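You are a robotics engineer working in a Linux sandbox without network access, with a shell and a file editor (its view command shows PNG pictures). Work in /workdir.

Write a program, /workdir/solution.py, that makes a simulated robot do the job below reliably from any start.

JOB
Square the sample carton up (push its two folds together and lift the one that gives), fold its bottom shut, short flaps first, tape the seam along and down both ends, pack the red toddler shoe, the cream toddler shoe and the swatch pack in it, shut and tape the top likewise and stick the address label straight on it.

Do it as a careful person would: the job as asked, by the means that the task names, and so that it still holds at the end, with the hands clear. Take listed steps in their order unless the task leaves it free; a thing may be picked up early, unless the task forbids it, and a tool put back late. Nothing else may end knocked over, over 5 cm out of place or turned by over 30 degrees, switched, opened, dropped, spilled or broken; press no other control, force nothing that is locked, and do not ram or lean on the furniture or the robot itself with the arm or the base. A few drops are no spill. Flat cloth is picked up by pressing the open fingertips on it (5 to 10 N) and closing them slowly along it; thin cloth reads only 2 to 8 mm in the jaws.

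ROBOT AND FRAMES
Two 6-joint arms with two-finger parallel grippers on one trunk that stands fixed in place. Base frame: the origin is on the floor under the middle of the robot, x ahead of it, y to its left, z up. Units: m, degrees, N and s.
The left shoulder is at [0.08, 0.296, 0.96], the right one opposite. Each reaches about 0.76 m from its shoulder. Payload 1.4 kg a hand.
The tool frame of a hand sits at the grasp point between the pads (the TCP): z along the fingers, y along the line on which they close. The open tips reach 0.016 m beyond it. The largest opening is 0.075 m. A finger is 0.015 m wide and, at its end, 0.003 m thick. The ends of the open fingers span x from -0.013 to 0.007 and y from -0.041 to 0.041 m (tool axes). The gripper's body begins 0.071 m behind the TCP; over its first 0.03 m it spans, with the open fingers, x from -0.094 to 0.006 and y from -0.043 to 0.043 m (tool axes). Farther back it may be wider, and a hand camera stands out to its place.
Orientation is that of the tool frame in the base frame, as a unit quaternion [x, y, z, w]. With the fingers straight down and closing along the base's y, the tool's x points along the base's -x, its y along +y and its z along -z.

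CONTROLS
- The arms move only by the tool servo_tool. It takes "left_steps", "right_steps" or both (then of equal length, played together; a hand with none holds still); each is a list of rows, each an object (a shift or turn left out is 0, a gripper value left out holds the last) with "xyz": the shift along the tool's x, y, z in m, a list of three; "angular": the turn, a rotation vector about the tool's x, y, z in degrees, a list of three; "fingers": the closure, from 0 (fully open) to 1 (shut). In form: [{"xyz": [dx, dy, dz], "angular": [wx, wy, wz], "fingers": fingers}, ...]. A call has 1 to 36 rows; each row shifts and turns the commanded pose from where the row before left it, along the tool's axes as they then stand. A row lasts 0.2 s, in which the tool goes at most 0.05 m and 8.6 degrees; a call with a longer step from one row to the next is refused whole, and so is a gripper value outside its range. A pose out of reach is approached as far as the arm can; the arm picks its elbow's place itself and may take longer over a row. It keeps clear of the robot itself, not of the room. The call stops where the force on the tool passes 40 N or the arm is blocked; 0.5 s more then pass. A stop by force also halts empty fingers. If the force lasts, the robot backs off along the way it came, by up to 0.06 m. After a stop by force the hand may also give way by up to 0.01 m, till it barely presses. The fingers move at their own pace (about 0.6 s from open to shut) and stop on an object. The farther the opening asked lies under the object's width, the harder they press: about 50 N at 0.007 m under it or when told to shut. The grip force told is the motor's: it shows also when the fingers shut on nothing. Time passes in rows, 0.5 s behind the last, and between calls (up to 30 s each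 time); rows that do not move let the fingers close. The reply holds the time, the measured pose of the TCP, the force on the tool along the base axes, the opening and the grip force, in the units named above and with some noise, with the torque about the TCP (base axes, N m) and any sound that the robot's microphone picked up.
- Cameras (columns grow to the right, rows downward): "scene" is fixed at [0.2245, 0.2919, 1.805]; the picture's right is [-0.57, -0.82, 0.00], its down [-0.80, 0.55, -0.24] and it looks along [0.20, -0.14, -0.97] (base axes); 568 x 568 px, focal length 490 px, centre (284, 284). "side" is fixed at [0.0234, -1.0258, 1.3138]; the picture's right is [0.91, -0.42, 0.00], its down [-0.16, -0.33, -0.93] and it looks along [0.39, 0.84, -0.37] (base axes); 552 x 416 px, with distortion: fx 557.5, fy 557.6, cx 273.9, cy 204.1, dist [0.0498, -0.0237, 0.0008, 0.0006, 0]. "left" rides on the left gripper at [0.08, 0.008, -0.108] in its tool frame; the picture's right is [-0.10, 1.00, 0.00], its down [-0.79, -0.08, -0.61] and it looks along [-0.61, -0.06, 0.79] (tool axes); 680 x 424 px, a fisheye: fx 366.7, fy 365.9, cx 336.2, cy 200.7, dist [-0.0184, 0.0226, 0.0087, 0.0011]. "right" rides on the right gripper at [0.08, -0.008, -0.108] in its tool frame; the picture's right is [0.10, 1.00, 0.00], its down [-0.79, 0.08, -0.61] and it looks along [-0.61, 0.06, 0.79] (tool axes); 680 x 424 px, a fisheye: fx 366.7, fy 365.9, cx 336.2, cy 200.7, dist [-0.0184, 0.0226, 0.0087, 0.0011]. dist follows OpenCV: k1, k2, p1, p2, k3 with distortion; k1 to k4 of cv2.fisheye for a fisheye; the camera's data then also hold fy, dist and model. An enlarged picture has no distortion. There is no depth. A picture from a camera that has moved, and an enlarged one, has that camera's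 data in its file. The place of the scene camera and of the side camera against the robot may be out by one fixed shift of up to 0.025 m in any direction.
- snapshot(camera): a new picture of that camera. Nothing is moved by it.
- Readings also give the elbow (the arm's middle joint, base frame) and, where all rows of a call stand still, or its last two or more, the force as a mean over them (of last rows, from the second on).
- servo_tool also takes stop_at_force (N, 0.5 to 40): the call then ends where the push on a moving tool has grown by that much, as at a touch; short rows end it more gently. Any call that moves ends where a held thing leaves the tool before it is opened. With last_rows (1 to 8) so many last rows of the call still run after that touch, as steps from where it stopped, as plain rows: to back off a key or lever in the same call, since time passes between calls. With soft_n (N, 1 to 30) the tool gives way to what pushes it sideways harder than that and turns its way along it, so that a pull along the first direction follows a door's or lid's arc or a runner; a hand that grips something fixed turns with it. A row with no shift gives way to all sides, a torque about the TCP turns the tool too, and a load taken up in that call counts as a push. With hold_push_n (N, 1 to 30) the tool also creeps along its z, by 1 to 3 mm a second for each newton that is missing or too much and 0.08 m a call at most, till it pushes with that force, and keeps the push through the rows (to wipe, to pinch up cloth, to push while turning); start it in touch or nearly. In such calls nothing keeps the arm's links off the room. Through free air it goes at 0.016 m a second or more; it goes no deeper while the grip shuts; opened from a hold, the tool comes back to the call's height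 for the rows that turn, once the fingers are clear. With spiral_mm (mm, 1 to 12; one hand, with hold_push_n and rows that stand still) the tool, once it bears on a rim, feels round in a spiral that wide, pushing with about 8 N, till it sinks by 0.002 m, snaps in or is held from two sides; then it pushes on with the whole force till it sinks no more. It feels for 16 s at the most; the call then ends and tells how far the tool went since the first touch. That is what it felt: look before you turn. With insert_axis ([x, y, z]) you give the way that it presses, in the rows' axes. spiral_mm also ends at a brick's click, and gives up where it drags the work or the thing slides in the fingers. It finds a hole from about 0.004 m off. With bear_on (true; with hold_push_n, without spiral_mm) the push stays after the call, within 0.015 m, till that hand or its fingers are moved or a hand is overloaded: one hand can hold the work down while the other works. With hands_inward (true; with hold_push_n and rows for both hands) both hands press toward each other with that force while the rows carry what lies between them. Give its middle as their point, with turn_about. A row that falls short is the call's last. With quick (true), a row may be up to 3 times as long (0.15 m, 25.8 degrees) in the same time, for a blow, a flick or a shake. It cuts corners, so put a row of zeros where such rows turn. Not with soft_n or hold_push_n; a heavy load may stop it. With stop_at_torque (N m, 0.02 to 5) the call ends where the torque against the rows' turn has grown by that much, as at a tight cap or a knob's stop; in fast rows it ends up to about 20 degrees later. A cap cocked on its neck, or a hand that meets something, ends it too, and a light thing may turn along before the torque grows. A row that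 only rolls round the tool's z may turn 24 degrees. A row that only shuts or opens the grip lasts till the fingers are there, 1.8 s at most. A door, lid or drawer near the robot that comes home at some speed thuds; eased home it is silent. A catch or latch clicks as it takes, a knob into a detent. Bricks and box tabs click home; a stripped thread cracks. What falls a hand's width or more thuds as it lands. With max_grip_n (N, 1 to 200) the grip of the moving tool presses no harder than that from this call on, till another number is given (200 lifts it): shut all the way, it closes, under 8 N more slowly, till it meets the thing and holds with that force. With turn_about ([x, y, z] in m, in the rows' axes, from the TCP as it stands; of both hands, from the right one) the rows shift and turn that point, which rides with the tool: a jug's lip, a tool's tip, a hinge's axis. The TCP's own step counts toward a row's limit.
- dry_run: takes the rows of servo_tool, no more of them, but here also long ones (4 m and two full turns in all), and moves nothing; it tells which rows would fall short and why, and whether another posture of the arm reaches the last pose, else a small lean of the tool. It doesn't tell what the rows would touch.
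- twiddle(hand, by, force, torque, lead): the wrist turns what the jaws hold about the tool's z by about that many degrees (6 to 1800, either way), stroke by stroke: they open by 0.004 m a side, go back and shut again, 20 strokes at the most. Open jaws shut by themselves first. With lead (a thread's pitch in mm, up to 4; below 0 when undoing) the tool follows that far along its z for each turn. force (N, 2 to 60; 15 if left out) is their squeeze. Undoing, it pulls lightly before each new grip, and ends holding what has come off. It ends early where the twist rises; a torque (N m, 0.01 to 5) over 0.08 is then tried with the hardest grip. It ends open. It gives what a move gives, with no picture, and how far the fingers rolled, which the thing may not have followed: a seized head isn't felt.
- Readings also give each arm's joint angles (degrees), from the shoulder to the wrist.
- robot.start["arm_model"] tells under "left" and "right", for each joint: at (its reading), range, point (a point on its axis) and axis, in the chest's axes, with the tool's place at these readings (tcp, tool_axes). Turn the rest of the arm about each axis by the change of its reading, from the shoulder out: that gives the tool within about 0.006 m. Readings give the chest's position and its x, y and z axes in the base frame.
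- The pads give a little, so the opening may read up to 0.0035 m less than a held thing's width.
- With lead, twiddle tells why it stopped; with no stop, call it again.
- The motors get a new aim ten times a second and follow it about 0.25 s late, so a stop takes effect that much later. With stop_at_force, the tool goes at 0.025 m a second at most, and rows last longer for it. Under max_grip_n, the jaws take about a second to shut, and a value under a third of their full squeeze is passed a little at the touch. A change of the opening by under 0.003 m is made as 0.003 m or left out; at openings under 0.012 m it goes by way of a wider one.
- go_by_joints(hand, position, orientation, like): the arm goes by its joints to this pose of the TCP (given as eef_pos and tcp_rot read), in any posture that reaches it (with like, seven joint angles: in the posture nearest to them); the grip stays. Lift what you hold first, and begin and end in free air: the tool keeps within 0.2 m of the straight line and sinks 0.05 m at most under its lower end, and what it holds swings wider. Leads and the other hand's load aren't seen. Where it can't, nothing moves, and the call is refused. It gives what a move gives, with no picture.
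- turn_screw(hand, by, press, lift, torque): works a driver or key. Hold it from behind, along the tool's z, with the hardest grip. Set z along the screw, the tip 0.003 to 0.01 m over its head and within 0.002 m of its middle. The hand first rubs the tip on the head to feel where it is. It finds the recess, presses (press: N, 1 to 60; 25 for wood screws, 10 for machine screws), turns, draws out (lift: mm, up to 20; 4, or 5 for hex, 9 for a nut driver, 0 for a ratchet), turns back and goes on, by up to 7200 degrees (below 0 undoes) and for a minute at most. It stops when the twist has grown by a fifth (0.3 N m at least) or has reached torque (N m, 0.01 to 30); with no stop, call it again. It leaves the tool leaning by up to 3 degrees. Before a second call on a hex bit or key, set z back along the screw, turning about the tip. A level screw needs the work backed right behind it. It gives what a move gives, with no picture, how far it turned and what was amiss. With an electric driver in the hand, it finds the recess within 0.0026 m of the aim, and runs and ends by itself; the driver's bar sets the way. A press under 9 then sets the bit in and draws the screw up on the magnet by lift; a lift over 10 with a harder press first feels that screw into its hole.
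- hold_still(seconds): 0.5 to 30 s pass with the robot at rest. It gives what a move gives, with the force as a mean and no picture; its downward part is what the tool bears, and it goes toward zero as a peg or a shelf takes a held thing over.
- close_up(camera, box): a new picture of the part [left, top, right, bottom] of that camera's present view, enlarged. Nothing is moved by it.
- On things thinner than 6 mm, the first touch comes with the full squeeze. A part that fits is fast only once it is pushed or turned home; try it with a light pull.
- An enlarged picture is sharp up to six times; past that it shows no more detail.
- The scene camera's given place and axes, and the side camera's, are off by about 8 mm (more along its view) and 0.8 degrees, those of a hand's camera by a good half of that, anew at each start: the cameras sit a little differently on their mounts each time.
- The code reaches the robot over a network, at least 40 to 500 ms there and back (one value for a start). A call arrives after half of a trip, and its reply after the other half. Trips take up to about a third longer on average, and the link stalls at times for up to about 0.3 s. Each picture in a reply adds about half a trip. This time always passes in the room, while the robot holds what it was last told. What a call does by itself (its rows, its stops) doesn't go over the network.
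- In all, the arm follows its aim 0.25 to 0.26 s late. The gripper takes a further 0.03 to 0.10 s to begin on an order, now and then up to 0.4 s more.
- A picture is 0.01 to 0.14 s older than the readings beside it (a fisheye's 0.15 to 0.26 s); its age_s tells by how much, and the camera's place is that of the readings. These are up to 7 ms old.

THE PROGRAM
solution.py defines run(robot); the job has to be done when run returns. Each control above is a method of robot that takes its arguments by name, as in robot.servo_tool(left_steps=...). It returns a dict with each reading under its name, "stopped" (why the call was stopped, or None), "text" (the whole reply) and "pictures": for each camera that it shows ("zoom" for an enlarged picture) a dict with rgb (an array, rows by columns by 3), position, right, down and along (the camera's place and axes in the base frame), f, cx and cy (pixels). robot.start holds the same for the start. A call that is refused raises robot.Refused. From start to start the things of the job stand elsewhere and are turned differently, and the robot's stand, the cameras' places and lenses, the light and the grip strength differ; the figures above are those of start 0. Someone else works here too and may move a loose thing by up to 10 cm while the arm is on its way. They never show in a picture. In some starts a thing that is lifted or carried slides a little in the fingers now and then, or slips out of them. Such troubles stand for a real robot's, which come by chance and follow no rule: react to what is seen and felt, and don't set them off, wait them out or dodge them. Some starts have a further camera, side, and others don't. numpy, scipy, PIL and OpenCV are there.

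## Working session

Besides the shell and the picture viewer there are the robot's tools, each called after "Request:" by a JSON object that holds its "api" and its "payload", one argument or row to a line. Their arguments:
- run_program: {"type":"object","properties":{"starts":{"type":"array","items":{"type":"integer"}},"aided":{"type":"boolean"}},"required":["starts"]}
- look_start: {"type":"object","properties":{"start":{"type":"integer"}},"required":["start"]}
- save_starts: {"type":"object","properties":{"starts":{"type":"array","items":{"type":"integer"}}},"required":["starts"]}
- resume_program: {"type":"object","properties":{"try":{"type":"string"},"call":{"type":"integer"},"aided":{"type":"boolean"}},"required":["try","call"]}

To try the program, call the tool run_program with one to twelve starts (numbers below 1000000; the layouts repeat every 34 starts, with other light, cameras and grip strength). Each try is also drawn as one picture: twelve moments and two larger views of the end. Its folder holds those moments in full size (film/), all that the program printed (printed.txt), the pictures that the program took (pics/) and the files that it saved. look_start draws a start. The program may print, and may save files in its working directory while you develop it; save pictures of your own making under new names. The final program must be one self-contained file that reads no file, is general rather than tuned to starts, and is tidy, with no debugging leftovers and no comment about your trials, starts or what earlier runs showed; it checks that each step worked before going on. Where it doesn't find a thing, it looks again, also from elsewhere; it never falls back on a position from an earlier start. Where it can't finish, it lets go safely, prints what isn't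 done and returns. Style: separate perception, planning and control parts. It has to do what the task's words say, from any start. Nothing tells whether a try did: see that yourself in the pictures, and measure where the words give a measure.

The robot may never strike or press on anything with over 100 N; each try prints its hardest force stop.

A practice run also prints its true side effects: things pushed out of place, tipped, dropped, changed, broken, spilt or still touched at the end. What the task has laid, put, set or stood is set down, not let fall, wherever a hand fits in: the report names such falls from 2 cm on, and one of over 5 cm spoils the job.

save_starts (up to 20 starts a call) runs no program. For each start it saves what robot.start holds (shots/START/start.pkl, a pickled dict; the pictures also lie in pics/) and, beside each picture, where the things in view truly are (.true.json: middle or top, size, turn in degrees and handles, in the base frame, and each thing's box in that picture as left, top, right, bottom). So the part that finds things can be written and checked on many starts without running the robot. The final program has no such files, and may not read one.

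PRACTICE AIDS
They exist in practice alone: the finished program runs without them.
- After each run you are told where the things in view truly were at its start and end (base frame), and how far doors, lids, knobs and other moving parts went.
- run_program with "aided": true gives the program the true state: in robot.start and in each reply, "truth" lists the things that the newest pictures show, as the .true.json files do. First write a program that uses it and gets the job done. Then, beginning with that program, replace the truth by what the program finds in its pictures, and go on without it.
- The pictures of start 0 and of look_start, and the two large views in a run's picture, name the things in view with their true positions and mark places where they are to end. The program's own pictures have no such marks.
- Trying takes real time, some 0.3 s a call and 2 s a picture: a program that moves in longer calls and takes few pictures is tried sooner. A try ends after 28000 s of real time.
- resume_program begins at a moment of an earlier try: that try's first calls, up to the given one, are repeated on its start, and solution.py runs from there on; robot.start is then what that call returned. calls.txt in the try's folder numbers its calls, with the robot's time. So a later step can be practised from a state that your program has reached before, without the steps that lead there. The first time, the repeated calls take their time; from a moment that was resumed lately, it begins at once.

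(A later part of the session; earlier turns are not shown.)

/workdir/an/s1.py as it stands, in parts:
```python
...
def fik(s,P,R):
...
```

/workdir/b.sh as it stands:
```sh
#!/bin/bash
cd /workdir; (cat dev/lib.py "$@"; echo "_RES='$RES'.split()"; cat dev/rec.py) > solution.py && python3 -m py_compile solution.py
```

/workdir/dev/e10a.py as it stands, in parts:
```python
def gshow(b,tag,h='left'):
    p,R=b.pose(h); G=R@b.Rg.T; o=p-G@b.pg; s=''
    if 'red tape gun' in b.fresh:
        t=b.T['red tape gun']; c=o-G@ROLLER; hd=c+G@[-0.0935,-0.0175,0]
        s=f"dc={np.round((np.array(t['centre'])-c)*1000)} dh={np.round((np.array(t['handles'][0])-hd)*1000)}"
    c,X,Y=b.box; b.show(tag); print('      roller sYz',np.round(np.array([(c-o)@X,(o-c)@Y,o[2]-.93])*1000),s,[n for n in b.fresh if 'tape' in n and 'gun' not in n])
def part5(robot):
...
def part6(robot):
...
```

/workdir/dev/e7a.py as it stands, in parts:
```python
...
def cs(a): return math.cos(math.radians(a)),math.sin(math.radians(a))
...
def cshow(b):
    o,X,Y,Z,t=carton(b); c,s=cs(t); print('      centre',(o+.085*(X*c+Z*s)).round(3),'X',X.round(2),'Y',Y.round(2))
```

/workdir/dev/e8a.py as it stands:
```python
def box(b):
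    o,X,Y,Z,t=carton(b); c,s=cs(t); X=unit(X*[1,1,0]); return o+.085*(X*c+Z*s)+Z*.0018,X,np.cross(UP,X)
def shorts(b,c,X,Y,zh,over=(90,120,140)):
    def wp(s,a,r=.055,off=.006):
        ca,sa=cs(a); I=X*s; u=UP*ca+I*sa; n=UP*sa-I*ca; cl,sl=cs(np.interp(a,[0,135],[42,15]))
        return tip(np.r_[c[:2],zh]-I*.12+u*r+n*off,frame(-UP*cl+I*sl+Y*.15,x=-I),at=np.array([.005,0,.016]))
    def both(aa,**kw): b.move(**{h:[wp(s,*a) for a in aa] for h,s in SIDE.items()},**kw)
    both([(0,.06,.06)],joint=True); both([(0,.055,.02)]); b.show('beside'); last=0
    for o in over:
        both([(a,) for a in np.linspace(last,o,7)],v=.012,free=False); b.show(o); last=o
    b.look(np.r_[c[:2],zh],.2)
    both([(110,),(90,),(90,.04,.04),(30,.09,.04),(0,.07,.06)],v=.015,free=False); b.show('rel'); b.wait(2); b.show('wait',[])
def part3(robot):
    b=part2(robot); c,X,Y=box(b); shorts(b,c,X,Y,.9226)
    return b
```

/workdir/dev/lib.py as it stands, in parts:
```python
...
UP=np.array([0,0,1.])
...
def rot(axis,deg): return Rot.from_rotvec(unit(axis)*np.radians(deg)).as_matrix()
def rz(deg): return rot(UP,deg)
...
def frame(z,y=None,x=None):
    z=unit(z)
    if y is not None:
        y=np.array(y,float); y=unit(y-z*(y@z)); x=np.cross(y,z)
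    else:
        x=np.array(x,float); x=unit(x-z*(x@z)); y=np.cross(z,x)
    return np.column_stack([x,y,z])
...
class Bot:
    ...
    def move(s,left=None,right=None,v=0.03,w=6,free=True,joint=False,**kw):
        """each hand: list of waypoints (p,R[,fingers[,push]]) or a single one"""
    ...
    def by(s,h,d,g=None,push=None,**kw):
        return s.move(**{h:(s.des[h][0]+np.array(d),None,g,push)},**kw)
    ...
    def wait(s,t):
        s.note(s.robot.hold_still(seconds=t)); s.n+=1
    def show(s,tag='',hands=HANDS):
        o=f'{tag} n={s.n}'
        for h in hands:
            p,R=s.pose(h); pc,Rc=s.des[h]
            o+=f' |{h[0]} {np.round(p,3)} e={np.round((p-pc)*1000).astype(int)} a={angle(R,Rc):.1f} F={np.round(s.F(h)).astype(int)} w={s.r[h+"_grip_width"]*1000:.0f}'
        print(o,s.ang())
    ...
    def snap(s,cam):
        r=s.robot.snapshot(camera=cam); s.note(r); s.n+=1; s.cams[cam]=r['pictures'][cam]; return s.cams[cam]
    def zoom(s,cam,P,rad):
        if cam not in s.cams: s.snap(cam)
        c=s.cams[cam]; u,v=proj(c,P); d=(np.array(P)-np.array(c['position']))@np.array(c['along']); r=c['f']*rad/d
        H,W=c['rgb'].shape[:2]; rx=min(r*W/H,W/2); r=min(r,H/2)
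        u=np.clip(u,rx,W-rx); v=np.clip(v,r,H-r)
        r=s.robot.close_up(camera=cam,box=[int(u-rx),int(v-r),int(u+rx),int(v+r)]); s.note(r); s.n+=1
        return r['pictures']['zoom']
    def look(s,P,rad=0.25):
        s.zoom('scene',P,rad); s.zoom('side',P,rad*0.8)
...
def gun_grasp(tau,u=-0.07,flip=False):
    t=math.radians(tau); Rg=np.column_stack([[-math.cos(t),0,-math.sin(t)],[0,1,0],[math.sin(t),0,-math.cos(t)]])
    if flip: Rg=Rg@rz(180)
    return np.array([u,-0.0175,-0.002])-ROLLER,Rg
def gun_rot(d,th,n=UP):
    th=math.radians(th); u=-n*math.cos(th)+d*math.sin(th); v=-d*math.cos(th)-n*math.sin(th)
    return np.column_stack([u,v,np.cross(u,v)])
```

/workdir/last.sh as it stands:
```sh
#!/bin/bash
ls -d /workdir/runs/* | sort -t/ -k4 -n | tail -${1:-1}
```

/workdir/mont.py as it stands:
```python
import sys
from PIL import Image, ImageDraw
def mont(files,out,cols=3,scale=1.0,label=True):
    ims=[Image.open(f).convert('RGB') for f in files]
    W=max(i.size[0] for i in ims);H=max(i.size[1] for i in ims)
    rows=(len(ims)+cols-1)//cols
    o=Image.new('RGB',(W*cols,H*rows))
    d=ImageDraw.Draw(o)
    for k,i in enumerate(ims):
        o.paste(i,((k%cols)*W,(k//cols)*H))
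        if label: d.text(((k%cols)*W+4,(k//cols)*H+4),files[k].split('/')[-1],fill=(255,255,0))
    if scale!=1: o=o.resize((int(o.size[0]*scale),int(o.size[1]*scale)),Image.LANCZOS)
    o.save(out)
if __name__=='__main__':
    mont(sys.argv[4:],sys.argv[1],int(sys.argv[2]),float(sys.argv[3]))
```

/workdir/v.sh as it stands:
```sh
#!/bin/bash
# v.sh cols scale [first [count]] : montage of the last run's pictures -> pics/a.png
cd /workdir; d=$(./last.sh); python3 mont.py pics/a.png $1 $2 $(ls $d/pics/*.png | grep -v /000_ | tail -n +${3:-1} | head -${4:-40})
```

Request:
{"api": "resume_program", "payload": {
  "try": "runs/028_start5",
  "call": 107,
  "aided": true
}}

```text
start 5: the program ran to its end; ended at 271 s after 19 calls; force stops 0; side effects: parcel back bottom is still touched; parcel front bottom is still touched; parcel gun is still touched; picture: runs/029_start5/film.png
truly, at the start (base frame, m): sample carton middle [0.483, -0.041, 0.742], turned -91.0 degrees; toddler shoe middle [0.395, 0.424, 0.762], turned 2.0 degrees; sample carton inside top [0.439, -0.04, 0.828], turned -91.0 degrees; toddler shoe middle [0.384, 0.321, 0.763], turned 11.0 degrees; swatch pack middle [0.578, 0.352, 0.752], turned 60.0 degrees; address label middle [0.439, -0.43, 0.815], turned -91.0 degrees; label feeder middle [0.465, -0.43, 0.777], turned -91.0 degrees; red tape gun middle [0.502, 0.148, 0.769], turned 9.0 degrees; sample carton left bottom flap middle [0.394, -0.003, 0.749], turned to 0.0 degrees (shut 90.0, open 0.0); sample carton right bottom flap middle [0.388, -0.243, 0.745], turned to -0.0 degrees (shut 90.0, open 0.0); sample carton back bottom flap middle [0.385, -0.208, 0.752], turned to 0.0 degrees (shut 90.0, open 0.0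); sample carton front bottom flap middle [0.389, -0.038, 0.742], turned to 0.0 degrees (shut 90.0, open 0.0); sample carton left wall middle [0.484, -0.006, 0.749], turned to 2.0 degrees (shut 90.0, open 0.0); sample carton right wall middle [0.478, -0.246, 0.745], turned to 2.0 degrees (shut 90.0, open 0.0); sample carton back wall middle [0.479, -0.211, 0.752], turned to 178.0 degrees (shut 90.0, open 0.0); sample carton left top flap middle [0.574, -0.008, 0.749], turned to 0.0 degrees (shut 90.0, open 0.0)
truly, at the end (base frame, m): sample carton middle [0.321, -0.055, 0.876], turned -95.0 degrees; toddler shoe middle [0.395, 0.424, 0.762], turned 2.0 degrees; sample carton inside top [0.407, -0.064, 0.921], turned -95.0 degrees; toddler shoe middle [0.384, 0.321, 0.763], turned 11.0 degrees; swatch pack middle [0.578, 0.352, 0.752], turned 60.0 degrees; address label middle [0.439, -0.43, 0.815], turned -91.0 degrees; sample carton right bottom flap middle [0.401, -0.146, 0.918], turned to 97.3 degrees (shut 90.0, open 0.0); sample carton right wall middle [0.396, -0.188, 0.876], turned to 87.7 degrees (shut 90.0, open 0.0); red tape gun middle [0.411, 0.191, 1.109], turned -50.0 degrees; sample carton back bottom flap middle [0.45, -0.074, 0.927], turned to 90.4 degrees (shut 90.0, open 0.0); sample carton front bottom flap middle [0.364, -0.059, 0.927], turned to 90.5 degrees (shut 90.0, open 0.0); sample carton back wall middle [0.493, -0.078, 0.876], turned to 92.3 degrees (shut 90.0, open 0.0); sample carton right top flap middle [0.395, -0.188, 0.786], turned to -0.0 degrees (shut 90.0, open 0.0); sample carton left bottom flap middle [0.413, 0.012, 0.915], turned to 100.7 degrees (shut 90.0, open 0.0); sample carton back top flap middle [0.488, -0.078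, 0.783], turned to 6.2 degrees (shut 90.0, open 0.0); sample carton front top flap middle [0.32, -0.055, 0.783], turned to -1.2 degrees (shut 90.0, open 0.0)
truly, parts that move: sample carton left bottom flap turns from 90 (shut) to 0 (open) degrees: 0 at the start, 0 to 100.7 on the way, 100.7 at the end; sample carton right bottom flap turns from 90 (shut) to 0 (open) degrees: -0 at the start, -0 to 97.3 on the way, 97.3 at the end; sample carton back bottom flap turns from 90 (shut) to 0 (open) degrees: 0 at the start, 0 to 90.4 on the way, 90.4 at the end; sample carton front bottom flap turns from 90 (shut) to 0 (open) degrees: 0 at the start, 0 to 90.5 on the way, 90.5 at the end; sample carton left wall turns from 90 (shut) to 0 (open) degrees: 2 at the start, 2 to 87.7 on the way, 87.7 at the end; sample carton right wall turns from 90 (shut) to 0 (open) degrees: 2 at the start, 2 to 87.7 on the way, 87.7 at the end; sample carton back wall turns from 90 (shut) to 0 (open) degrees: 178 at the start, 92.3 to 178 on the way, 92.3 at the end; sample carton left top flap turns from 90 (shut) to 0 (open) degrees: 0 at the start, 0 to 0 on the way, -0 at the end
2] w=56 W88 B[101 97 90 90] T[? 0 -1 3]
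      roller sYz [131.   4. -25.] dc=[2. 0. 3.] dh=[-6.  1.  4.] []
down n=111 |l [0.45  0.24  0.973] e=[-4 -3 -1] a=1.1 F=[ 1  3 -2] w=22 |r [ 0.403 -0.153  0.942] e=[10 -4 -1] a=2.8 F=[-2  0 12] w=56 W88 B[101 97 90 90] T[? 0 -1 3]
      roller sYz [130.   2. -60.] dc=[3. 1. 4.] dh=[-6.  2.  5.] []
off n=113 |l [0.454 0.252 0.976] e=[-1 -2  1] a=0.8 F=[-3 -1 -3] w=22 |r [ 0.403 -0.153  0.942] e=[10 -4 -1] a=2.8 F=[-2  0 12] w=56 W88 B[101 97 90 90] T[? 0 -1 3]
      roller sYz [144.   6. -61.] dc=[ 2. -2.  4.] dh=[-6. -2.  5.] []
   ! 114 ['heard: snap']
tilt n=114 |l [0.366 0.182 1.031] e=[-1  0 -3] a=0.8 F=[ 0  4 -6] w=22 |r [ 0.403 -0.153  0.942] e=[10 -4 -1] a=2.8 F=[-3  0 11] w=56 W88 B[101 97 90 90] T[? 0 -1 3]
      roller sYz [143.   7. -62.] dc=[2. 3. 1.] dh=[-5. -1.  1.] []
tilt n=115 |l [0.4   0.137 1.057] e=[-2  3  3] a=1.3 F=[ 0  4 -4] w=22 |r [ 0.403 -0.153  0.942] e=[10 -4 -1] a=2.8 F=[-3 -1 12] w=56 W88 B[101 97 90 90] T[? 0 ? 3]
      roller sYz [157.   7. -68.] dc=[2. 2. 1.] dh=[-4. -1.  0.] []
tilt n=116 |l [0.428 0.101 1.073] e=[-4  7 16] a=4.3 F=[-1  5 -2] w=22 |r [ 0.403 -0.153  0.942] e=[10 -4 -1] a=2.8 F=[-3  0 11] w=56 W88 B[101 97 90 90] T[? 0 ? 3]
      roller sYz [170.  13. -58.] dc=[2. 3. 0.] dh=[-5. -0. -1.] []
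   ! 118 ['the left forearm leant on something, up to 14 N']
tilt n=118 |l [0.465 0.05  1.086] e=[-4 14 46] a=4.7 F=[-2  8 -1] w=22 |r [ 0.408 -0.156  0.941] e=[15 -7 -2] a=3.0 F=[ 1 -6 10] w=57 W88 B[101 97 90 90] T[? 0 -3 8]
      roller sYz [178.  12. -33.] dc=[2. 5. 0.] dh=[-5.  1. -1.] []
   ! 120 ['right hand out of reach, approached as far as the arm can: row 1 (row 1: the arm would meet the other arm; short by 0.005 m and 1.0 degrees)', 'the left forearm leant on something, up to 14 N']
right off n=120 |l [0.465 0.05  1.086] e=[-4 14 46] a=4.7 F=[-2  8  0] w=22 |r [ 0.408 -0.156  0.941] e=[0 0 0] a=0.0 F=[ 1 -6  8] w=57 W88 B[101 97 90 90] T[? 0 -3 8]
   ! 123 ['the left forearm leant on something, up to 14 N']
away n=123 |l [0.415 0.158 1.089] e=[-1 -1  1] a=0.9 F=[ 2 -4 -4] w=22 |r [ 0.405 -0.155  0.942] e=[-2  1  1] a=1.4 F=[ 0 -1 11] w=57 W88 B[101 97 90 90] T[? 0 -1 6]
      roller sYz [191.   7. -40.] dc=[1. 0. 0.] dh=[-6. -4. -0.] []
away n=125 |l [0.384 0.234 1.139] e=[-1 -1  6] a=0.5 F=[ 2 -3 -2] w=22 |r [ 0.405 -0.155  0.942] e=[-3  1  1] a=1.4 F=[ 0  0 12] w=57 W88 B[101 97 90 90] T[? 0 -1 6]
      roller sYz [209.   9.  36.] dc=[1. 1. 3.] dh=[-6. -3.  2.] []
```

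```bash
cd /workdir; ./v.sh 4 0.6 2
```

```text
(no output)
```

View /workdir/pics/a.png

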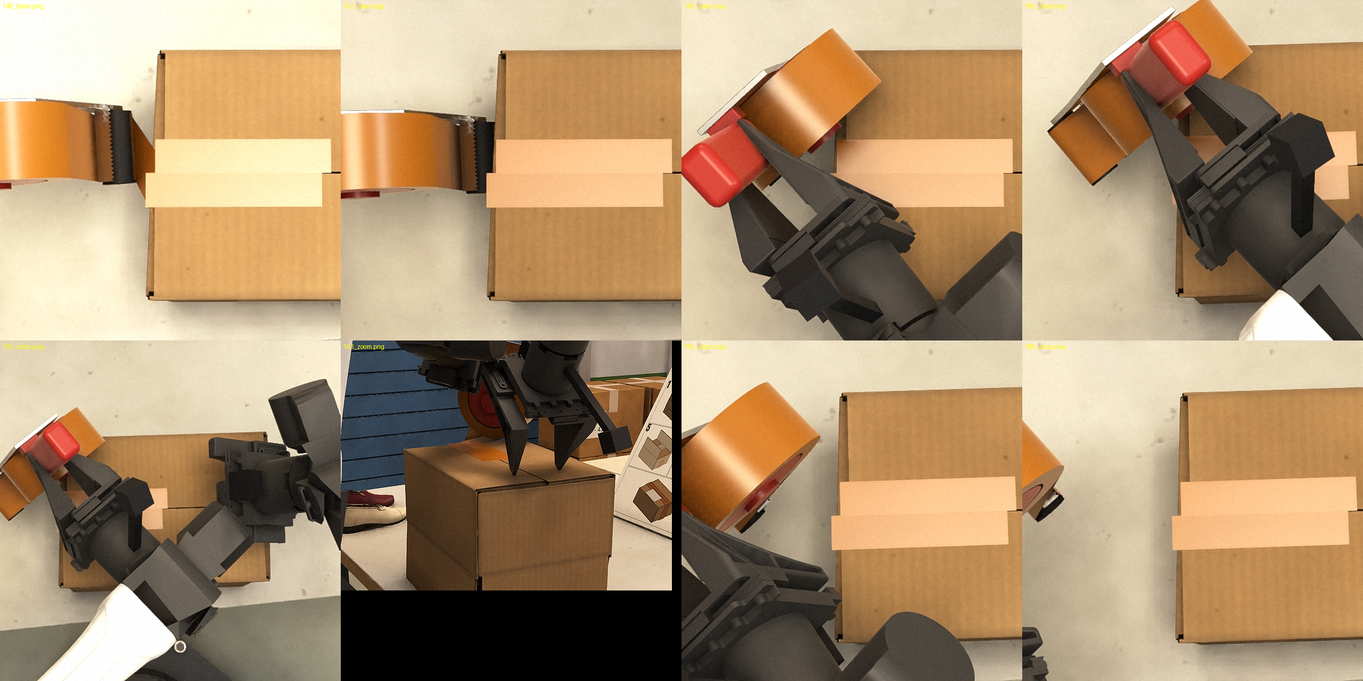

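```bash
cd /workdir; head -12 runs/029_start5/printed.txt | cut -c1-100
cat > dev/x.py <<'E'
def run(robot):
    b=part6(robot); c,X,Y=b.box; top=b.top; pg,Rg=b.pg,b.Rg
    def gp(s,z,th,f,yaw=0,y=.008):
        G=gun_rot(rz(yaw)@-X,th); return (top-X*s+Y*y+UP*z+G@pg,G@Rg,1,f)
    def go(tag,*a,look=False):
        b.move(left=[gp(*x) for x in a],v=.006,w=3,free=False); gshow(b,tag)
        if look: b.zoom('scene',top-X*.12,.12)
    O=UP*0
    go('down free',(.145,-.03,-68,O),look=True)
    go('touch',(.135,-.03,-68,X*4))
    go('down',(.135,-.06,-68,X*4),look=True)
    go('off',(.145,-.06,-68,O))
    go('away',(.17,-.06,-68,O),look=True)
    go('away',(.21,-.05,-72,O),look=True)
    go('away',(.26,-.03,-78,O),look=True)
    go('up',(.26,.05,-78,O),look=True)
    b.move(right=(None,None,None,-UP*7),free=False); b.move(right=(b.des['right'][0]+UP*.04,None,None,O),v=.005,free=False); b.show('right off'); b.look(top,.2)
    b.wait(10); b.show('10s')
    go('away',(.30,.05,-80,O),look=True); cshow(b)
E
RES="runs/029_start5 113" ./b.sh dev/e7a.py dev/e8a.py dev/e9a.py dev/e10a.py dev/x.py; python3 an/fake.py 2>&1 | grep -E '!|Error|line|sim'
```

```text
==== live from call 107
down free n=108 |l [0.454 0.254 1.006] e=[-1  1  1] a=0.2 F=[ 0  0 -2] w=22 |r [ 0.403 -0.153  0.942
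      roller sYz [146.   7. -30.] dc=[ 2. -1.  4.] dh=[-6. -0.  5.] []
touch n=110 |l [0.452 0.24  1.009] e=[-1 -3  4] a=1.6 F=[ 4  4 -6] w=22 |r [ 0.403 -0.153  0.942] e=
      roller sYz [131.   4. -25.] dc=[2. 0. 3.] dh=[-6.  1.  4.] []
down n=111 |l [0.45  0.24  0.973] e=[-4 -3 -1] a=1.1 F=[ 1  3 -2] w=22 |r [ 0.403 -0.153  0.942] e=[
      roller sYz [130.   2. -60.] dc=[3. 1. 4.] dh=[-6.  2.  5.] []
off n=113 |l [0.454 0.252 0.976] e=[-1 -2  1] a=0.8 F=[-3 -1 -3] w=22 |r [ 0.403 -0.153  0.942] e=[1
      roller sYz [144.   6. -61.] dc=[ 2. -2.  4.] dh=[-6. -2.  5.] []
   ! 114 ['heard: snap']
tilt n=114 |l [0.366 0.182 1.031] e=[-1  0 -3] a=0.8 F=[ 0  4 -6] w=22 |r [ 0.403 -0.153  0.942] e=[
      roller sYz [143.   7. -62.] dc=[2. 3. 1.] dh=[-5. -1.  1.] []
sim time 28.5
```

Request:
{"api": "resume_program", "payload": {
  "try": "runs/029_start5",
  "call": 113,
  "aided": true
}}

```text
start 5: the program ran to its end; ended at 274 s after 15 calls; force stops 0; side effects: parcel gun is still touched; picture: runs/030_start5/film.png
truly, at the start (base frame, m): sample carton middle [0.483, -0.041, 0.742], turned -91.0 degrees; toddler shoe middle [0.395, 0.424, 0.762], turned 2.0 degrees; sample carton inside top [0.439, -0.04, 0.828], turned -91.0 degrees; toddler shoe middle [0.384, 0.321, 0.763], turned 11.0 degrees; swatch pack middle [0.578, 0.352, 0.752], turned 60.0 degrees; address label middle [0.439, -0.43, 0.815], turned -91.0 degrees; label feeder middle [0.465, -0.43, 0.777], turned -91.0 degrees; red tape gun middle [0.502, 0.148, 0.769], turned 9.0 degrees; sample carton left bottom flap middle [0.394, -0.003, 0.749], turned to 0.0 degrees (shut 90.0, open 0.0); sample carton right bottom flap middle [0.388, -0.243, 0.745],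 turned to -0.0 degrees (shut 90.0, open 0.0); sample carton back bottom flap middle [0.385, -0.208, 0.752], turned to 0.0 degrees (shut 90.0, open 0.0); sample carton front bottom flap middle [0.389, -0.038, 0.742], turned to 0.0 degrees (shut 90.0, open 0.0); sample carton left wall middle [0.484, -0.006, 0.749], turned to 2.0 degrees (shut 90.0, open 0.0); sample carton right wall middle [0.478, -0.246, 0.745], turned to 2.0 degrees (shut 90.0, open 0.0); sample carton back wall middle [0.479, -0.211, 0.752], turned to 178.0 degrees (shut 90.0, open 0.0); sample carton left top flap middle [0.574, -0.008, 0.749], turned to 0.0 degrees (shut 90.0, open 0.0)
truly, at the end (base frame, m): sample carton middle [0.317, -0.05, 0.876], turned -97.0 degrees; toddler shoe middle [0.395, 0.424, 0.762], turned 2.0 degrees; sample carton inside top [0.403, -0.061, 0.921], turned -97.0 degrees; toddler shoe middle [0.384, 0.321, 0.763], turned 11.0 degrees; swatch pack middle [0.578, 0.352, 0.752], turned 60.0 degrees; address label middle [0.439, -0.43, 0.815], turned -91.0 degrees; sample carton right bottom flap middle [0.394, -0.142, 0.918], turned to 97.3 degrees (shut 90.0, open 0.0); red tape gun middle [0.467, 0.363, 1.056], turned -93.0 degrees; sample carton back bottom flap middle [0.445, -0.072, 0.927], turned to 90.4 degrees (shut 90.0, open 0.0); sample carton right wall middle [0.388, -0.185, 0.876], turned to 87.7 degrees (shut 90.0, open 0.0); sample carton front bottom flap middle [0.36, -0.055, 0.927], turned to 90.5 degrees (shut 90.0, open 0.0); sample carton back wall middle [0.488, -0.078, 0.876], turned to 92.3 degrees (shut 90.0, open 0.0); sample carton left bottom flap middle [0.411, 0.015, 0.915], turned to 100.7 degrees (shut 90.0, open 0.0); sample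 carton right top flap middle [0.387, -0.185, 0.787], turned to -0.0 degrees (shut 90.0, open 0.0); sample carton left wall middle [0.418, 0.057, 0.876], turned to 87.7 degrees (shut 90.0, open 0.0); sample carton front top flap middle [0.317, -0.05, 0.783], turned to 0.5 degrees (shut 90.0, open 0.0)
truly, parts that move: sample carton left bottom flap turns from 90 (shut) to 0 (open) degrees: 0 at the start, 0 to 100.7 on the way, 100.7 at the end; sample carton right bottom flap turns from 90 (shut) to 0 (open) degrees: -0 at the start, -0 to 97.3 on the way, 97.3 at the end; sample carton back bottom flap turns from 90 (shut) to 0 (open) degrees: 0 at the start, 0 to 90.4 on the way, 90.4 at the end; sample carton front bottom flap turns from 90 (shut) to 0 (open) degrees: 0 at the start, 0 to 90.5 on the way, 90.5 at the end; sample carton left wall turns from 90 (shut) to 0 (open) degrees: 2 at the start, 2 to 87.7 on the way, 87.7 at the end; sample carton right wall turns from 90 (shut) to 0 (open) degrees: 2 at the start, 2 to 87.7 on the way, 87.7 at the end; sample carton back wall turns from 90 (shut) to 0 (open) degrees: 178 at the start, 92.3 to 178 on the way, 92.3 at the end; sample carton left top flap turns from 90 (shut) to 0 (open) degrees: 0 at the start, 0 to 0 on the way, -0 at the end
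==== live from call 113
off n=113 |l [0.454 0.252 0.976] e=[-1 -2  1] a=0.8 F=[-3 -1 -3] w=22 |r [ 0.403 -0.153  0.942] e=[10 -4 -1] a=2.8 F=[-2  0 12] w=56 W88 B[101 97 90 90] T[? 0 -1 3]
      roller sYz [144.   6. -61.] dc=[ 2. -2.  4.] dh=[-6. -2.  5.] []
away n=114 |l [0.457 0.278 0.977] e=[0 0 2] a=1.0 F=[-2 -1 -4] w=22 |r [ 0.403 -0.153  0.942] e=[10 -4 -1] a=2.8 F=[-3  0 11] w=56 W88 B[101 97 90 90] T[0 0 -1 ?]
      roller sYz [171.   8. -60.] dc=[ 2. -2.  4.] dh=[-7. -2.  4.] []
   ! 116 ['heard: snap']
away n=116 |l [0.463 0.326 0.975] e=[-1  1  2] a=0.8 F=[-2 -2 -3] w=22 |r [ 0.403 -0.153  0.942] e=[10 -4 -1] a=2.8 F=[-3  0 12] w=56 W88 B[101 97 90 90] T[? 0 -1 ?]
      roller sYz [212.   6. -50.] dc=[ 2. -2.  4.] dh=[-6. -1.  5.] []
away n=118 |l [0.469 0.383 0.977] e=[-2  0  4] a=1.2 F=[-3 -2 -2] w=22 |r [ 0.403 -0.153  0.942] e=[10 -4 -1] a=2.8 F=[-2  0 12] w=56 W88 B[101 97 90 90] T[? 0 -1 ?]
      roller sYz [261.   6. -30.] dc=[ 1. -2.  4.] dh=[-6. -1.  6.] []
up n=120 |l [0.47  0.382 1.055] e=[-1 -1  2] a=0.9 F=[ 1  0 -6] w=22 |r [ 0.403 -0.153  0.942] e=[10 -4 -1] a=2.8 F=[-2  1 12] w=56 W88 B[101 97 90 90] T[? 0 -1 ?]
      roller sYz [260.   5.  50.] dc=[ 1. -0.  4.] dh=[-7.  1.  4.] []
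right off n=123 |l [0.47  0.382 1.054] e=[-1 -1  1] a=0.9 F=[ 1  1 -7] w=22 |r [ 0.395 -0.151  0.981] e=[ 2 -2 -2] a=1.0 F=[ 1  1 -2] w=57 W88 B[101 97 90 90] T[? 0 0 ?]
10s n=126 |l [0.47  0.382 1.054] e=[-1 -1  1] a=0.9 F=[ 0  0 -7] w=22 |r [ 0.395 -0.151  0.981] e=[ 2 -2 -2] a=1.0 F=[ 0 -1 -2] w=57 W88 B[101 97 90 90] T[? 0 0 1]
away n=127 |l [0.475 0.424 1.046] e=[-1 -1 -1] a=1.2 F=[-3 -1 -4] w=22 |r [ 0.395 -0.151  0.981] e=[ 2 -2 -2] a=1.0 F=[-1  0 -2] w=57 W88 B[101 97 90 90] T[? 0 0 1]
      roller sYz [300.   6.  46.] dc=[ 1. -2.  3.] dh=[-6. -1.  4.] []
      centre [ 0.401 -0.064  0.876] X [-0.12 -0.99  0.  ] Y [-0. -0. -1.]
```

```bash
cd /workdir; ./v.sh 4 0.55 1
```

```text
(no output)
```

View /workdir/pics/a.png

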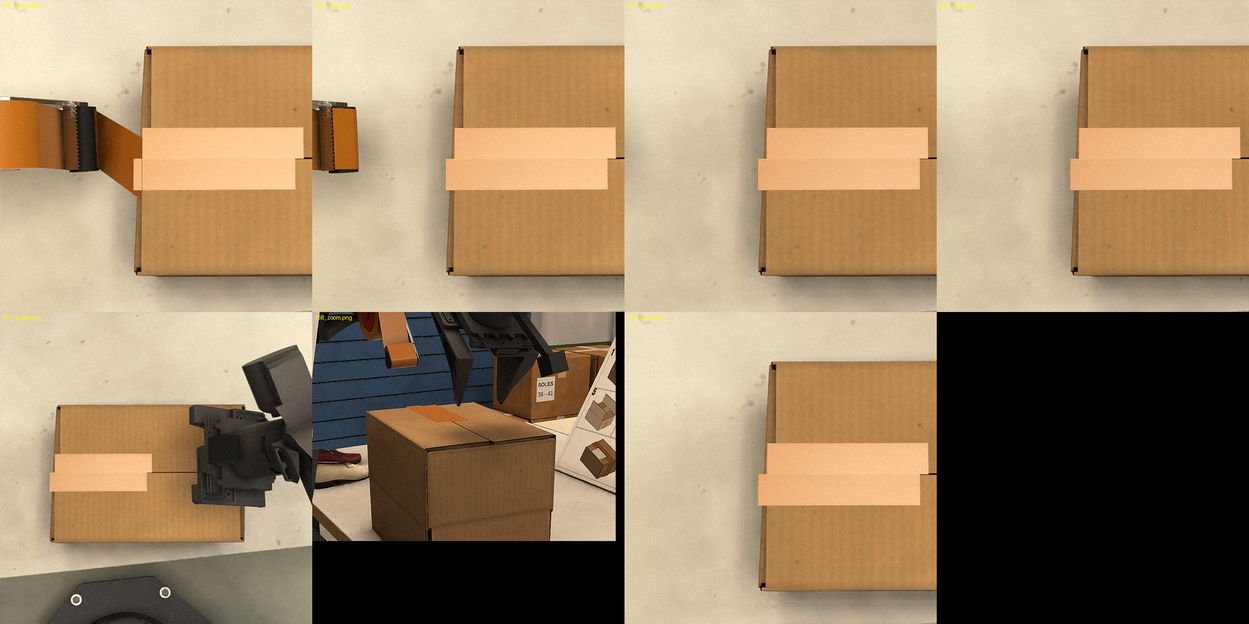

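```bash
cd /workdir
cat > dev/x.py <<'E'
def run(robot):
    b=part5(robot); c,X,Y=b.box; top=b.top; pg,Rg=b.pg,b.Rg
    def gp(s,z,th,f,y=0,yaw=0):
        G=gun_rot(rz(yaw)@-X,th); return (top-X*s+Y*y+UP*z+G@pg,G@Rg,1,f)
    def go(tag,*a,look=False,v=.006,free=False):
        b.move(left=[gp(*x) for x in a],v=v,w=3,free=free); gshow(b,tag)
        if look==2: b.look(top,.1)
        elif look: b.zoom('scene',top,.15)
    O=UP*0
    go('press',(0,.012,-68,UP*0),(0,.012,-68,-UP*8))
    go('roll',(.06,.012,-68,-UP*8),look=2)
    go('roll',(.11,.012,-68,-UP*8))
    for a in (0,30,60,90):
        ca,sa=cs(a); go(a,(.122+.012*sa,.006*ca,-68,(-UP*ca+X*sa)*7))
    for z in (-.015,-.03,-.045,-.06,-.075): go(z,(.134,z,-68,X*7))
    go('off',(.134,-.075,-68,O),(.15,-.075,-68,O))
    for s in (.17,.19,.21,.23,.25): go('away',(s,-.06,-70-(s-.17)*100,O))
    go('up',(.25,.05,-78,O),v=.02)
    keep=b.des['left']; R=rz(-35)@rot([0,1,0],25)@keep[1]; b.at['left']=np.zeros(3)
    R=frame([.3,-.8,-.5],x=[0,-.5,.8]) if 0 else frame([.55,-.35,-.6],x=[0,1,0])
    b.move(left=(np.array([.38,.2,1.0])+[0,.12,0],R),joint=True); b.snap('left'); b.move(left=keep,joint=True); b.at['left']=-Rg.T@pg
    b.move(right=(None,None,None,-UP*7),free=False); b.move(right=(b.des['right'][0]+UP*.04,None,None,O),v=.005,free=False); b.by('right',X*.2)
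    b.show=lambda tag,hands=0,f=b.show: f(tag,['left'])
    go('over',(-.01,.04,-70,O),v=.03,free=True)
    go('rev',(-.01,.006,-70,O),(-.01,.006,-70,-UP*6)); go('rev',(-.04,.006,-70,-UP*6)); go('lift',(-.04,.02,-70,O),(.0,.04,-70,O),look=True)
    go('cut',(.1,.06,-70,O),v=.02); go('over',(-.11,.04,-70,O),v=.03,free=True)
    for f in (0,1.5,3,4.5): go(f,(-.11,.008,-70,-UP*f))
    go('side',(-.10,.008,-70,-UP*5,.012));go('side',(-.085,.008,-70,-UP*5,.024));go('side',(-.07,.008,-70,-UP*5,.036));go('side',(-.055,.008,-70,-UP*5,.048))
    go('lift',(-.02,.04,-70,O,.04),look=True)
E
RES="runs/028_start5 104" ./b.sh dev/e7a.py dev/e8a.py dev/e9a.py dev/e10a.py dev/x.py; python3 an/fake.py 2>&1 | grep -B2 -E '!|Error|line|sim' | cut -c1-100
```

```text
==== live from call 104
   ! 104 ['heard: rip, rip']
--
up n=120 |l [0.461 0.375 1.107] e=[-1  1 53] a=9.7 F=[ 2 -3  2] w=22 |r [ 0.403 -0.153  0.942] e=[10
      roller sYz [249.  10. 110.] dc=[ -25. -161.  -73.] dh=[ -26. -163.  -54.] []
   ! limit right [0.  0.  0.  3.8 0.  0. ]
--
lift n=142 |l [0.463 0.092 1.099] e=[-3  3 31] a=5.8 F=[ 2 -3  2] w=22 W88 B[101 97 90 90] T[? 0 -1 
      roller sYz [-20.  43.  76.] dc=[-28. 122. -57.] dh=[-28. 121. -52.] []
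sim time 76.59999999999997
```

Request:
{"api": "resume_program", "payload": {
  "try": "runs/028_start5",
  "call": 104,
  "aided": true
}}

```text
start 5: the program ran to its end; ended at 306 s after 39 calls; force stops 0; side effects: parcel gun is still touched; picture: runs/031_start5/film.png
truly, at the start (base frame, m): sample carton middle [0.483, -0.041, 0.742], turned -91.0 degrees; toddler shoe middle [0.395, 0.424, 0.762], turned 2.0 degrees; sample carton inside top [0.439, -0.04, 0.828], turned -91.0 degrees; toddler shoe middle [0.384, 0.321, 0.763], turned 11.0 degrees; swatch pack middle [0.578, 0.352, 0.752], turned 60.0 degrees; address label middle [0.439, -0.43, 0.815], turned -91.0 degrees; label feeder middle [0.465, -0.43, 0.777], turned -91.0 degrees; red tape gun middle [0.502, 0.148, 0.769], turned 9.0 degrees; sample carton left bottom flap middle [0.394, -0.003, 0.749], turned to 0.0 degrees (shut 90.0, open 0.0); sample carton right bottom flap middle [0.388, -0.243, 0.745], turned to -0.0 degrees (shut 90.0, open 0.0); sample carton back bottom flap middle [0.385, -0.208, 0.752], turned to 0.0 degrees (shut 90.0, open 0.0); sample carton front bottom flap middle [0.389, -0.038, 0.742], turned to 0.0 degrees (shut 90.0, open 0.0); sample carton left wall middle [0.484, -0.006, 0.749], turned to 2.0 degrees (shut 90.0, open 0.0); sample carton right wall middle [0.478, -0.246, 0.745], turned to 2.0 degrees (shut 90.0, open 0.0); sample carton back wall middle [0.479, -0.211, 0.752], turned to 178.0 degrees (shut 90.0, open 0.0); sample carton left top flap middle [0.574, -0.008, 0.749], turned to 0.0 degrees (shut 90.0, open 0.0)
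truly, at the end (base frame, m): sample carton middle [0.316, -0.05, 0.876], turned -97.0 degrees; toddler shoe middle [0.395, 0.424, 0.762], turned 2.0 degrees; sample carton inside top [0.402, -0.061, 0.921], turned -97.0 degrees; toddler shoe middle [0.384, 0.321, 0.763], turned 11.0 degrees; swatch pack middle [0.578, 0.352, 0.752], turned 60.0 degrees; address label middle [0.439, -0.43, 0.815], turned -91.0 degrees; red tape gun middle [0.455, 0.022, 1.069], turned -94.0 degrees; sample carton left bottom flap middle [0.41, 0.015, 0.915], turned to 100.7 degrees (shut 90.0, open 0.0); sample carton right wall middle [0.387, -0.185, 0.876], turned to 87.7 degrees (shut 90.0, open 0.0); sample carton left wall middle [0.417, 0.057, 0.876], turned to 87.7 degrees (shut 90.0, open 0.0); sample carton back bottom flap middle [0.445, -0.073, 0.927], turned to 90.4 degrees (shut 90.0, open 0.0); sample carton right bottom flap middle [0.393, -0.143, 0.918], turned to 97.3 degrees (shut 90.0, open 0.0); sample carton front bottom flap middle [0.359, -0.055, 0.927], turned to 90.5 degrees (shut 90.0, open 0.0); label feeder middle [0.465, -0.43, 0.777], turned -91.0 degrees; sample carton right top flap middle [0.386, -0.185, 0.787], turned to -0.0 degrees (shut 90.0, open 0.0); sample carton back wall middle [0.488, -0.078, 0.876], turned to 92.3 degrees (shut 90.0, open 0.0)
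truly, parts that move: sample carton left bottom flap turns from 90 (shut) to 0 (open) degrees: 0 at the start, 0 to 100.7 on the way, 100.7 at the end; sample carton right bottom flap turns from 90 (shut) to 0 (open) degrees: -0 at the start, -0 to 97.3 on the way, 97.3 at the end; sample carton back bottom flap turns from 90 (shut) to 0 (open) degrees: 0 at the start, 0 to 90.5 on the way, 90.4 at the end; sample carton front bottom flap turns from 90 (shut) to 0 (open) degrees: 0 at the start, 0 to 90.5 on the way, 90.5 at the end; sample carton left wall turns from 90 (shut) to 0 (open) degrees: 2 at the start, 2 to 87.7 on the way, 87.7 at the end; sample carton right wall turns from 90 (shut) to 0 (open) degrees: 2 at the start, 2 to 87.7 on the way, 87.7 at the end; sample carton back wall turns from 90 (shut) to 0 (open) degrees: 178 at the start, 92.3 to 178 on the way, 92.3 at the end; sample carton left top flap turns from 90 (shut) to 0 (open) degrees: 0 at the start, 0 to 0 on the way, -0 at the end
128 |l [0.426 0.106 1.034] e=[-1  2 -1] a=0.7 F=[ 1 -1  4] w=22 W88 B[101 97 90 90] T[0 ? ? ?]
      roller sYz [-8. -0.  5.] dc=[ 1. -4.  4.] dh=[-5. -4.  5.] []
   ! 129 ['heard: rip']
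rev n=129 |l [0.423 0.077 1.032] e=[ 0  2 -2] a=1.5 F=[-1  3  2] w=22 W88 B[101 97 90 90] T[0 ? ? ?]
      roller sYz [-39.   0.   6.] dc=[ 1. -4.  4.] dh=[-5. -4.  4.] []
lift n=130 |l [0.428 0.114 1.077] e=[0 0 8] a=1.7 F=[ 2 -2 -4] w=22 W88 B[101 97 90 90] T[? 0 ? ?]
      roller sYz [-3.  2. 53.] dc=[-1. -6.  2.] dh=[-6. -6.  3.] []
   ! 132 ['heard: snap']
cut n=132 |l [0.443 0.217 1.096] e=[1 3 7] a=1.2 F=[ 0  0 -6] w=22 W88 B[101 97 90 90] T[? 0 ? ?]
      roller sYz [103.   4.  67.] dc=[-1. -6.  3.] dh=[-6. -5.  3.] []
over n=133 |l [0.414 0.007 1.069] e=[-1  2  0] a=1.2 F=[-2  3 -4] w=22 W88 B[101 97 90 90] T[? 0 ? ?]
      roller sYz [-110.   -1.   43.] dc=[-0. -6.  1.] dh=[-6. -5.  2.] []
0 n=134 |l [0.416 0.005 1.04 ] e=[1 0 3] a=1.6 F=[ 0 -1 -2] w=22 W88 B[101 97 90 90] T[? 0 ? ?]
      roller sYz [-112.    3.   16.] dc=[ 1. -6.  1.] dh=[-5. -6.  2.] []
1.5 n=135 |l [0.415 0.006 1.036] e=[ 0  1 -1] a=1.2 F=[ 0  0 -2] w=22 W88 B[101 97 90 90] T[0 ? ? ?]
      roller sYz [-111.    1.   10.] dc=[ 0. -6.  2.] dh=[-5. -5.  2.] []
3 n=136 |l [0.415 0.005 1.035] e=[ 0  0 -2] a=1.0 F=[-1  0  1] w=22 W88 B[101 97 90 90] T[0 ? ? ?]
      roller sYz [-111.    1.    9.] dc=[ 1. -5.  3.] dh=[-5. -5.  2.] []
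   ! 137 ['heard: rip']
4.5 n=137 |l [0.415 0.005 1.034] e=[ 0  0 -2] a=0.9 F=[0 1 2] w=22 W88 B[101 97 90 90] T[0 ? ? ?]
      roller sYz [-111.    1.    8.] dc=[ 0. -5.  2.] dh=[-5. -4.  3.] []
side n=138 |l [0.428 0.011 1.035] e=[ 0 -2 -2] a=0.9 F=[-2  2  0] w=22 W88 B[101 97 90 90] T[0 ? ? ?]
      roller sYz [-103.   10.    8.] dc=[-1. -7.  3.] dh=[-7. -7.  3.] []
side n=139 |l [0.441 0.024 1.035] e=[-1 -3 -2] a=0.9 F=[ 2 -3  1] w=22 W88 B[101 97 90 90] T[0 ? ? ?]
      roller sYz [-89.  21.   8.] dc=[-1. -7.  3.] dh=[-7. -7.  2.] []
side n=140 |l [0.455 0.038 1.036] e=[-1 -2 -1] a=0.6 F=[ 2 -3 -1] w=22 W88 B[101 97 90 90] T[0 ? ? ?]
      roller sYz [-72.  33.   8.] dc=[-0. -7.  4.] dh=[-6. -7.  2.] []
side n=141 |l [0.468 0.052 1.035] e=[-1 -2 -2] a=0.7 F=[-2  1  2] w=22 W88 B[101 97 90 90] T[0 ? ? ?]
      roller sYz [-58.  45.   7.] dc=[-1. -7.  4.] dh=[-6. -6.  3.] []
   ! 142 ['heard: snap']
lift n=142 |l [0.466 0.089 1.073] e=[0 0 4] a=0.9 F=[ 2 -2 -6] w=22 W88 B[101 97 90 90] T[? 0 ? ?]
      roller sYz [-20.  41.  43.] dc=[-1. -7.  1.] dh=[-6. -6.  2.] []
```

```bash
cd /workdir; ./v.sh 3 0.7 1; cat $(./last.sh)/printed.txt | sed -E 's/\|r .*//; s/\|l \[[^]]*\]//; s/w=22.*//; s/dh=.*//' | tr -d '\n' | sed -E 's/(dc=\[[^]]*\])/\1\n/g' | tr -s ' ' | head -24
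```

```text
==== live from call 104 ! 104 ['heard: rip, rip']roll n=104 e=[-4 -3 -8] a=2.0 F=[ 2 -3 2] roller sYz [108. -9. 3.] dc=[-3. -3. 7.]
 0 n=105 e=[-2 -4 -3] a=1.2 F=[ 0 -2 3] roller sYz [118. -6. 3.] dc=[-1. -3. 7.]
 30 n=106 e=[ -4 -12 -2] a=3.3 F=[ 1 -1 2] roller sYz [116. -13. 5.] dc=[ 0. -2. 6.]
 60 n=107 e=[ -8 -27 0] a=7.6 F=[ 0 -1 1] roller sYz [104. -28. 6.] dc=[ 0. -3. 5.]
 90 n=108 e=[-10 -34 2] a=9.5 F=[ 0 0 -1] roller sYz [ 98. -33. 10.] dc=[-1. -3. 4.]
 -0.015 n=109 e=[ -9 -34 14] a=10.0 F=[-1 -1 -1] roller sYz [ 96. -30. 7.] dc=[-1. -3. 4.]
 -0.03 n=110 e=[ -8 -35 26] a=11.3 F=[-1 -1 0] roller sYz [ 94. -27. 6.] dc=[-0. -3. 6.]
 -0.045 n=111 e=[ -7 -35 38] a=12.6 F=[ 0 -1 2] roller sYz [ 92. -23. 6.] dc=[-1. -4. 6.]
 ! 112 ['heard: rip']-0.06 n=112 e=[ -8 -35 49] a=14.4 F=[ 0 -1 5] roller sYz [ 90. -20. 5.] dc=[-1. -3. 7.]
 -0.075 n=113 e=[ -6 -33 52] a=15.2 F=[0 1 9] roller sYz [ 90. -18. 1.] dc=[-1. -3. 8.]
 ! 114 ['heard: rip']off n=114 e=[ 3 -2 11] a=2.4 F=[ 0 -1 -2] roller sYz [150. 5. -66.] dc=[ 2. -2. 5.]
 away n=115 e=[-2 0 5] a=1.0 F=[-1 -1 -7] roller sYz [171. -1. -57.] dc=[ 2. -3. 4.]
 away n=116 e=[-3 0 2] a=0.7 F=[-2 -1 -1] roller sYz [191. -4. -60.] dc=[ 1. -2. 4.]
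 ! 117 ['heard: snap']away n=117 e=[-3 1 1] a=0.7 F=[-2 -1 -2] roller sYz [212. -4. -61.] dc=[ 2. -2. 5.]
 away n=118 e=[-3 1 -3] a=1.0 F=[-1 -1 -2] roller sYz [231. -5. -64.] dc=[ 2. -3. 4.]
 away n=119 e=[-3 0 -3] a=1.5 F=[-2 -2 -2] roller sYz [250. -6. -64.] dc=[ 2. -2. 4.]
 up n=120 e=[-2 -1 6] a=1.8 F=[ 1 -1 -6] roller sYz [250. -3. 52.] dc=[ 0. -2. 4.]
 ! limit right [0. 0. 0. 3.8 0. 0. ]over n=127 e=[-1 -1 4] a=1.2 F=[-2 3 -4] roller sYz [-13. -2. 47.] dc=[-0. -5. 2.]
 ! 128 ['heard: rip']rev n=128 e=[-1 2 -1] a=0.7 F=[ 1 -1 4] roller sYz [-8. -0. 5.] dc=[ 1. -4. 4.]
 ! 129 ['heard: rip']rev n=129 e=[ 0 2 -2] a=1.5 F=[-1 3 2] roller sYz [-39. 0. 6.] dc=[ 1. -4. 4.]
 lift n=130 e=[0 0 8] a=1.7 F=[ 2 -2 -4] roller sYz [-3. 2. 53.] dc=[-1. -6. 2.]
 ! 132 ['heard: snap']cut n=132 e=[1 3 7] a=1.2 F=[ 0 0 -6] roller sYz [103. 4. 67.] dc=[-1. -6. 3.]
 over n=133 e=[-1 2 0] a=1.2 F=[-2 3 -4] roller sYz [-110. -1. 43.] dc=[-0. -6. 1.]
 0 n=134 e=[1 0 3] a=1.6 F=[ 0 -1 -2] roller sYz [-112. 3. 16.] dc=[ 1. -6. 1.]
```

View /workdir/pics/a.png

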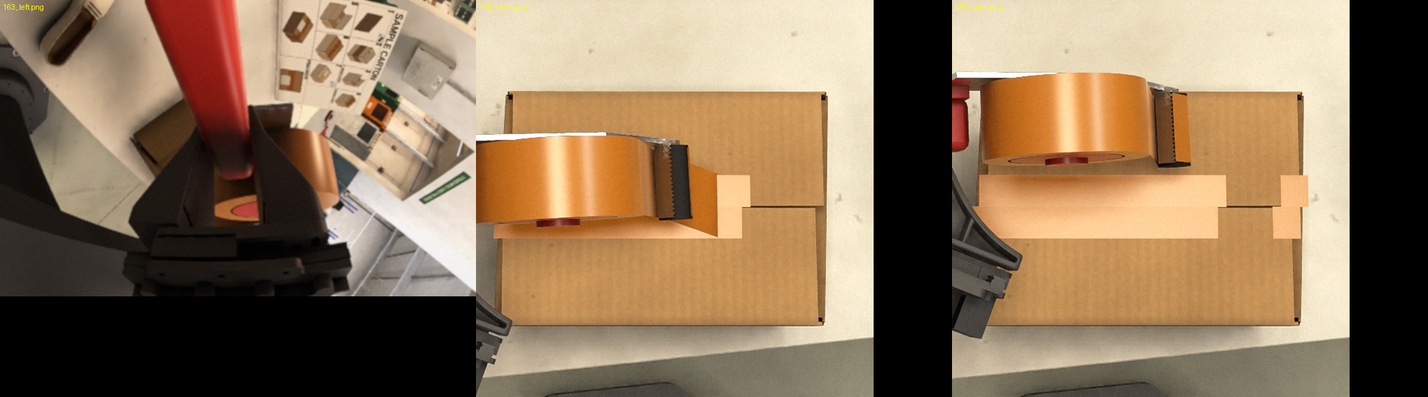

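```bash
cd /workdir
cat > an/s5.py <<'E'
import sys; sys.path.insert(0,'an')
from s1 import *
TH=np.arange(-90,76,5)
def score(s,pg,Rg,C,psi,t1,t2):
    d=rz(psi)@[1,0,0]; Gs=np.array([gun_rot(d,t) for t in TH]); R=Gs@Rg
    rel=np.array([-d*.134-UP*.05,-d*.134-UP*.005,-d*.11+UP*.012,UP*.012,d*.11+UP*.012,d*.134-UP*.005,d*.134-UP*.05])
    P=C[:,None,None]+rel[None,:,None]+(Gs@pg)[None,None]
    q,m=fik(s,P,np.broadcast_to(R,P.shape[:2]+R.shape))
    a=m[:,:2][:,:,TH>=t1].min(1).max(1); b=m[:,2:5][:,:,(TH>=-80)&(TH<=40)].max(2).min(1); c=m[:,5:][:,:,TH<=t2].min(1).max(1)
    return np.minimum(np.minimum(a,b),c)
if __name__=='__main__':
  for t2 in (-30,-50):
    for z in (.93,.849):
      for tau in (0,20,35,48):
        C=np.array([[x,y,z] for x in np.arange(.34,.56,.02) for y in np.arange(-.2,.21,.02)]); pg,Rg=gun_grasp(tau,-.058)
        S=np.array([score(1,pg,Rg,C,p,0,t2) for p in range(0,360,5)]); i,j=np.unravel_index(S.argmax(),S.shape)
        print(t2,z,tau,(S>3).sum(),'best %.1f'%S.max(),i*5,C[j][:2],'psis',[p*5 for p in range(72) if S[p].max()>3])
E
python3 an/s5.py
```

```text
-30 0.93 0 1433 best 13.0 25 [ 0.34 -0.18] psis [10, 15, 20, 25, 30, 35, 40, 45, 50, 55, 60, 65, 70, 75, 80, 85, 90, 95, 100, 105]
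-30 0.93 20 557 best 7.8 50 [0.56 0.04] psis [15, 20, 25, 30, 35, 40, 45, 50, 55, 60, 65, 70, 75, 120, 125]
-30 0.93 35 1 best 3.6 115 [0.38 0.16] psis [115]
-30 0.93 48 0 best -4.0 100 [0.36 0.12] psis []
-30 0.849 0 604 best 13.0 25 [ 0.36 -0.2 ] psis [20, 25, 30, 35, 40, 45, 50, 55, 60, 65, 70, 75, 80, 85]
-30 0.849 20 535 best 17.0 125 [0.34 0.18] psis [15, 20, 25, 30, 35, 40, 45, 50, 55, 60, 65, 70, 75, 105, 110, 115, 120, 125, 130, 135]
-30 0.849 35 69 best 16.5 115 [0.34 0.14] psis [100, 105, 110, 115, 120, 125, 130]
-30 0.849 48 86 best 11.2 105 [0.34 0.1 ] psis [95, 100, 105, 110, 115, 120, 125, 130]
-50 0.93 0 1433 best 13.0 25 [ 0.34 -0.18] psis [10, 15, 20, 25, 30, 35, 40, 45, 50, 55, 60, 65, 70, 75, 80, 85, 90, 95, 100, 105]
-50 0.93 20 554 best 7.8 50 [0.56 0.04] psis [15, 20, 25, 30, 35, 40, 45, 50, 55, 60, 65, 70, 75]
-50 0.93 35 1 best 3.6 115 [0.38 0.16] psis [115]
-50 0.93 48 0 best -4.0 100 [0.36 0.12] psis []
-50 0.849 0 604 best 13.0 25 [ 0.36 -0.2 ] psis [20, 25, 30, 35, 40, 45, 50, 55, 60, 65, 70, 75, 80, 85]
-50 0.849 20 523 best 17.0 125 [0.34 0.18] psis [15, 20, 25, 30, 35, 40, 45, 50, 55, 60, 65, 70, 75, 115, 120, 125, 130, 135]
-50 0.849 35 69 best 16.5 115 [0.34 0.14] psis [100, 105, 110, 115, 120, 125, 130]
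-50 0.849 48 86 best 11.2 105 [0.34 0.1 ] psis [95, 100, 105, 110, 115, 120, 125, 130]
```

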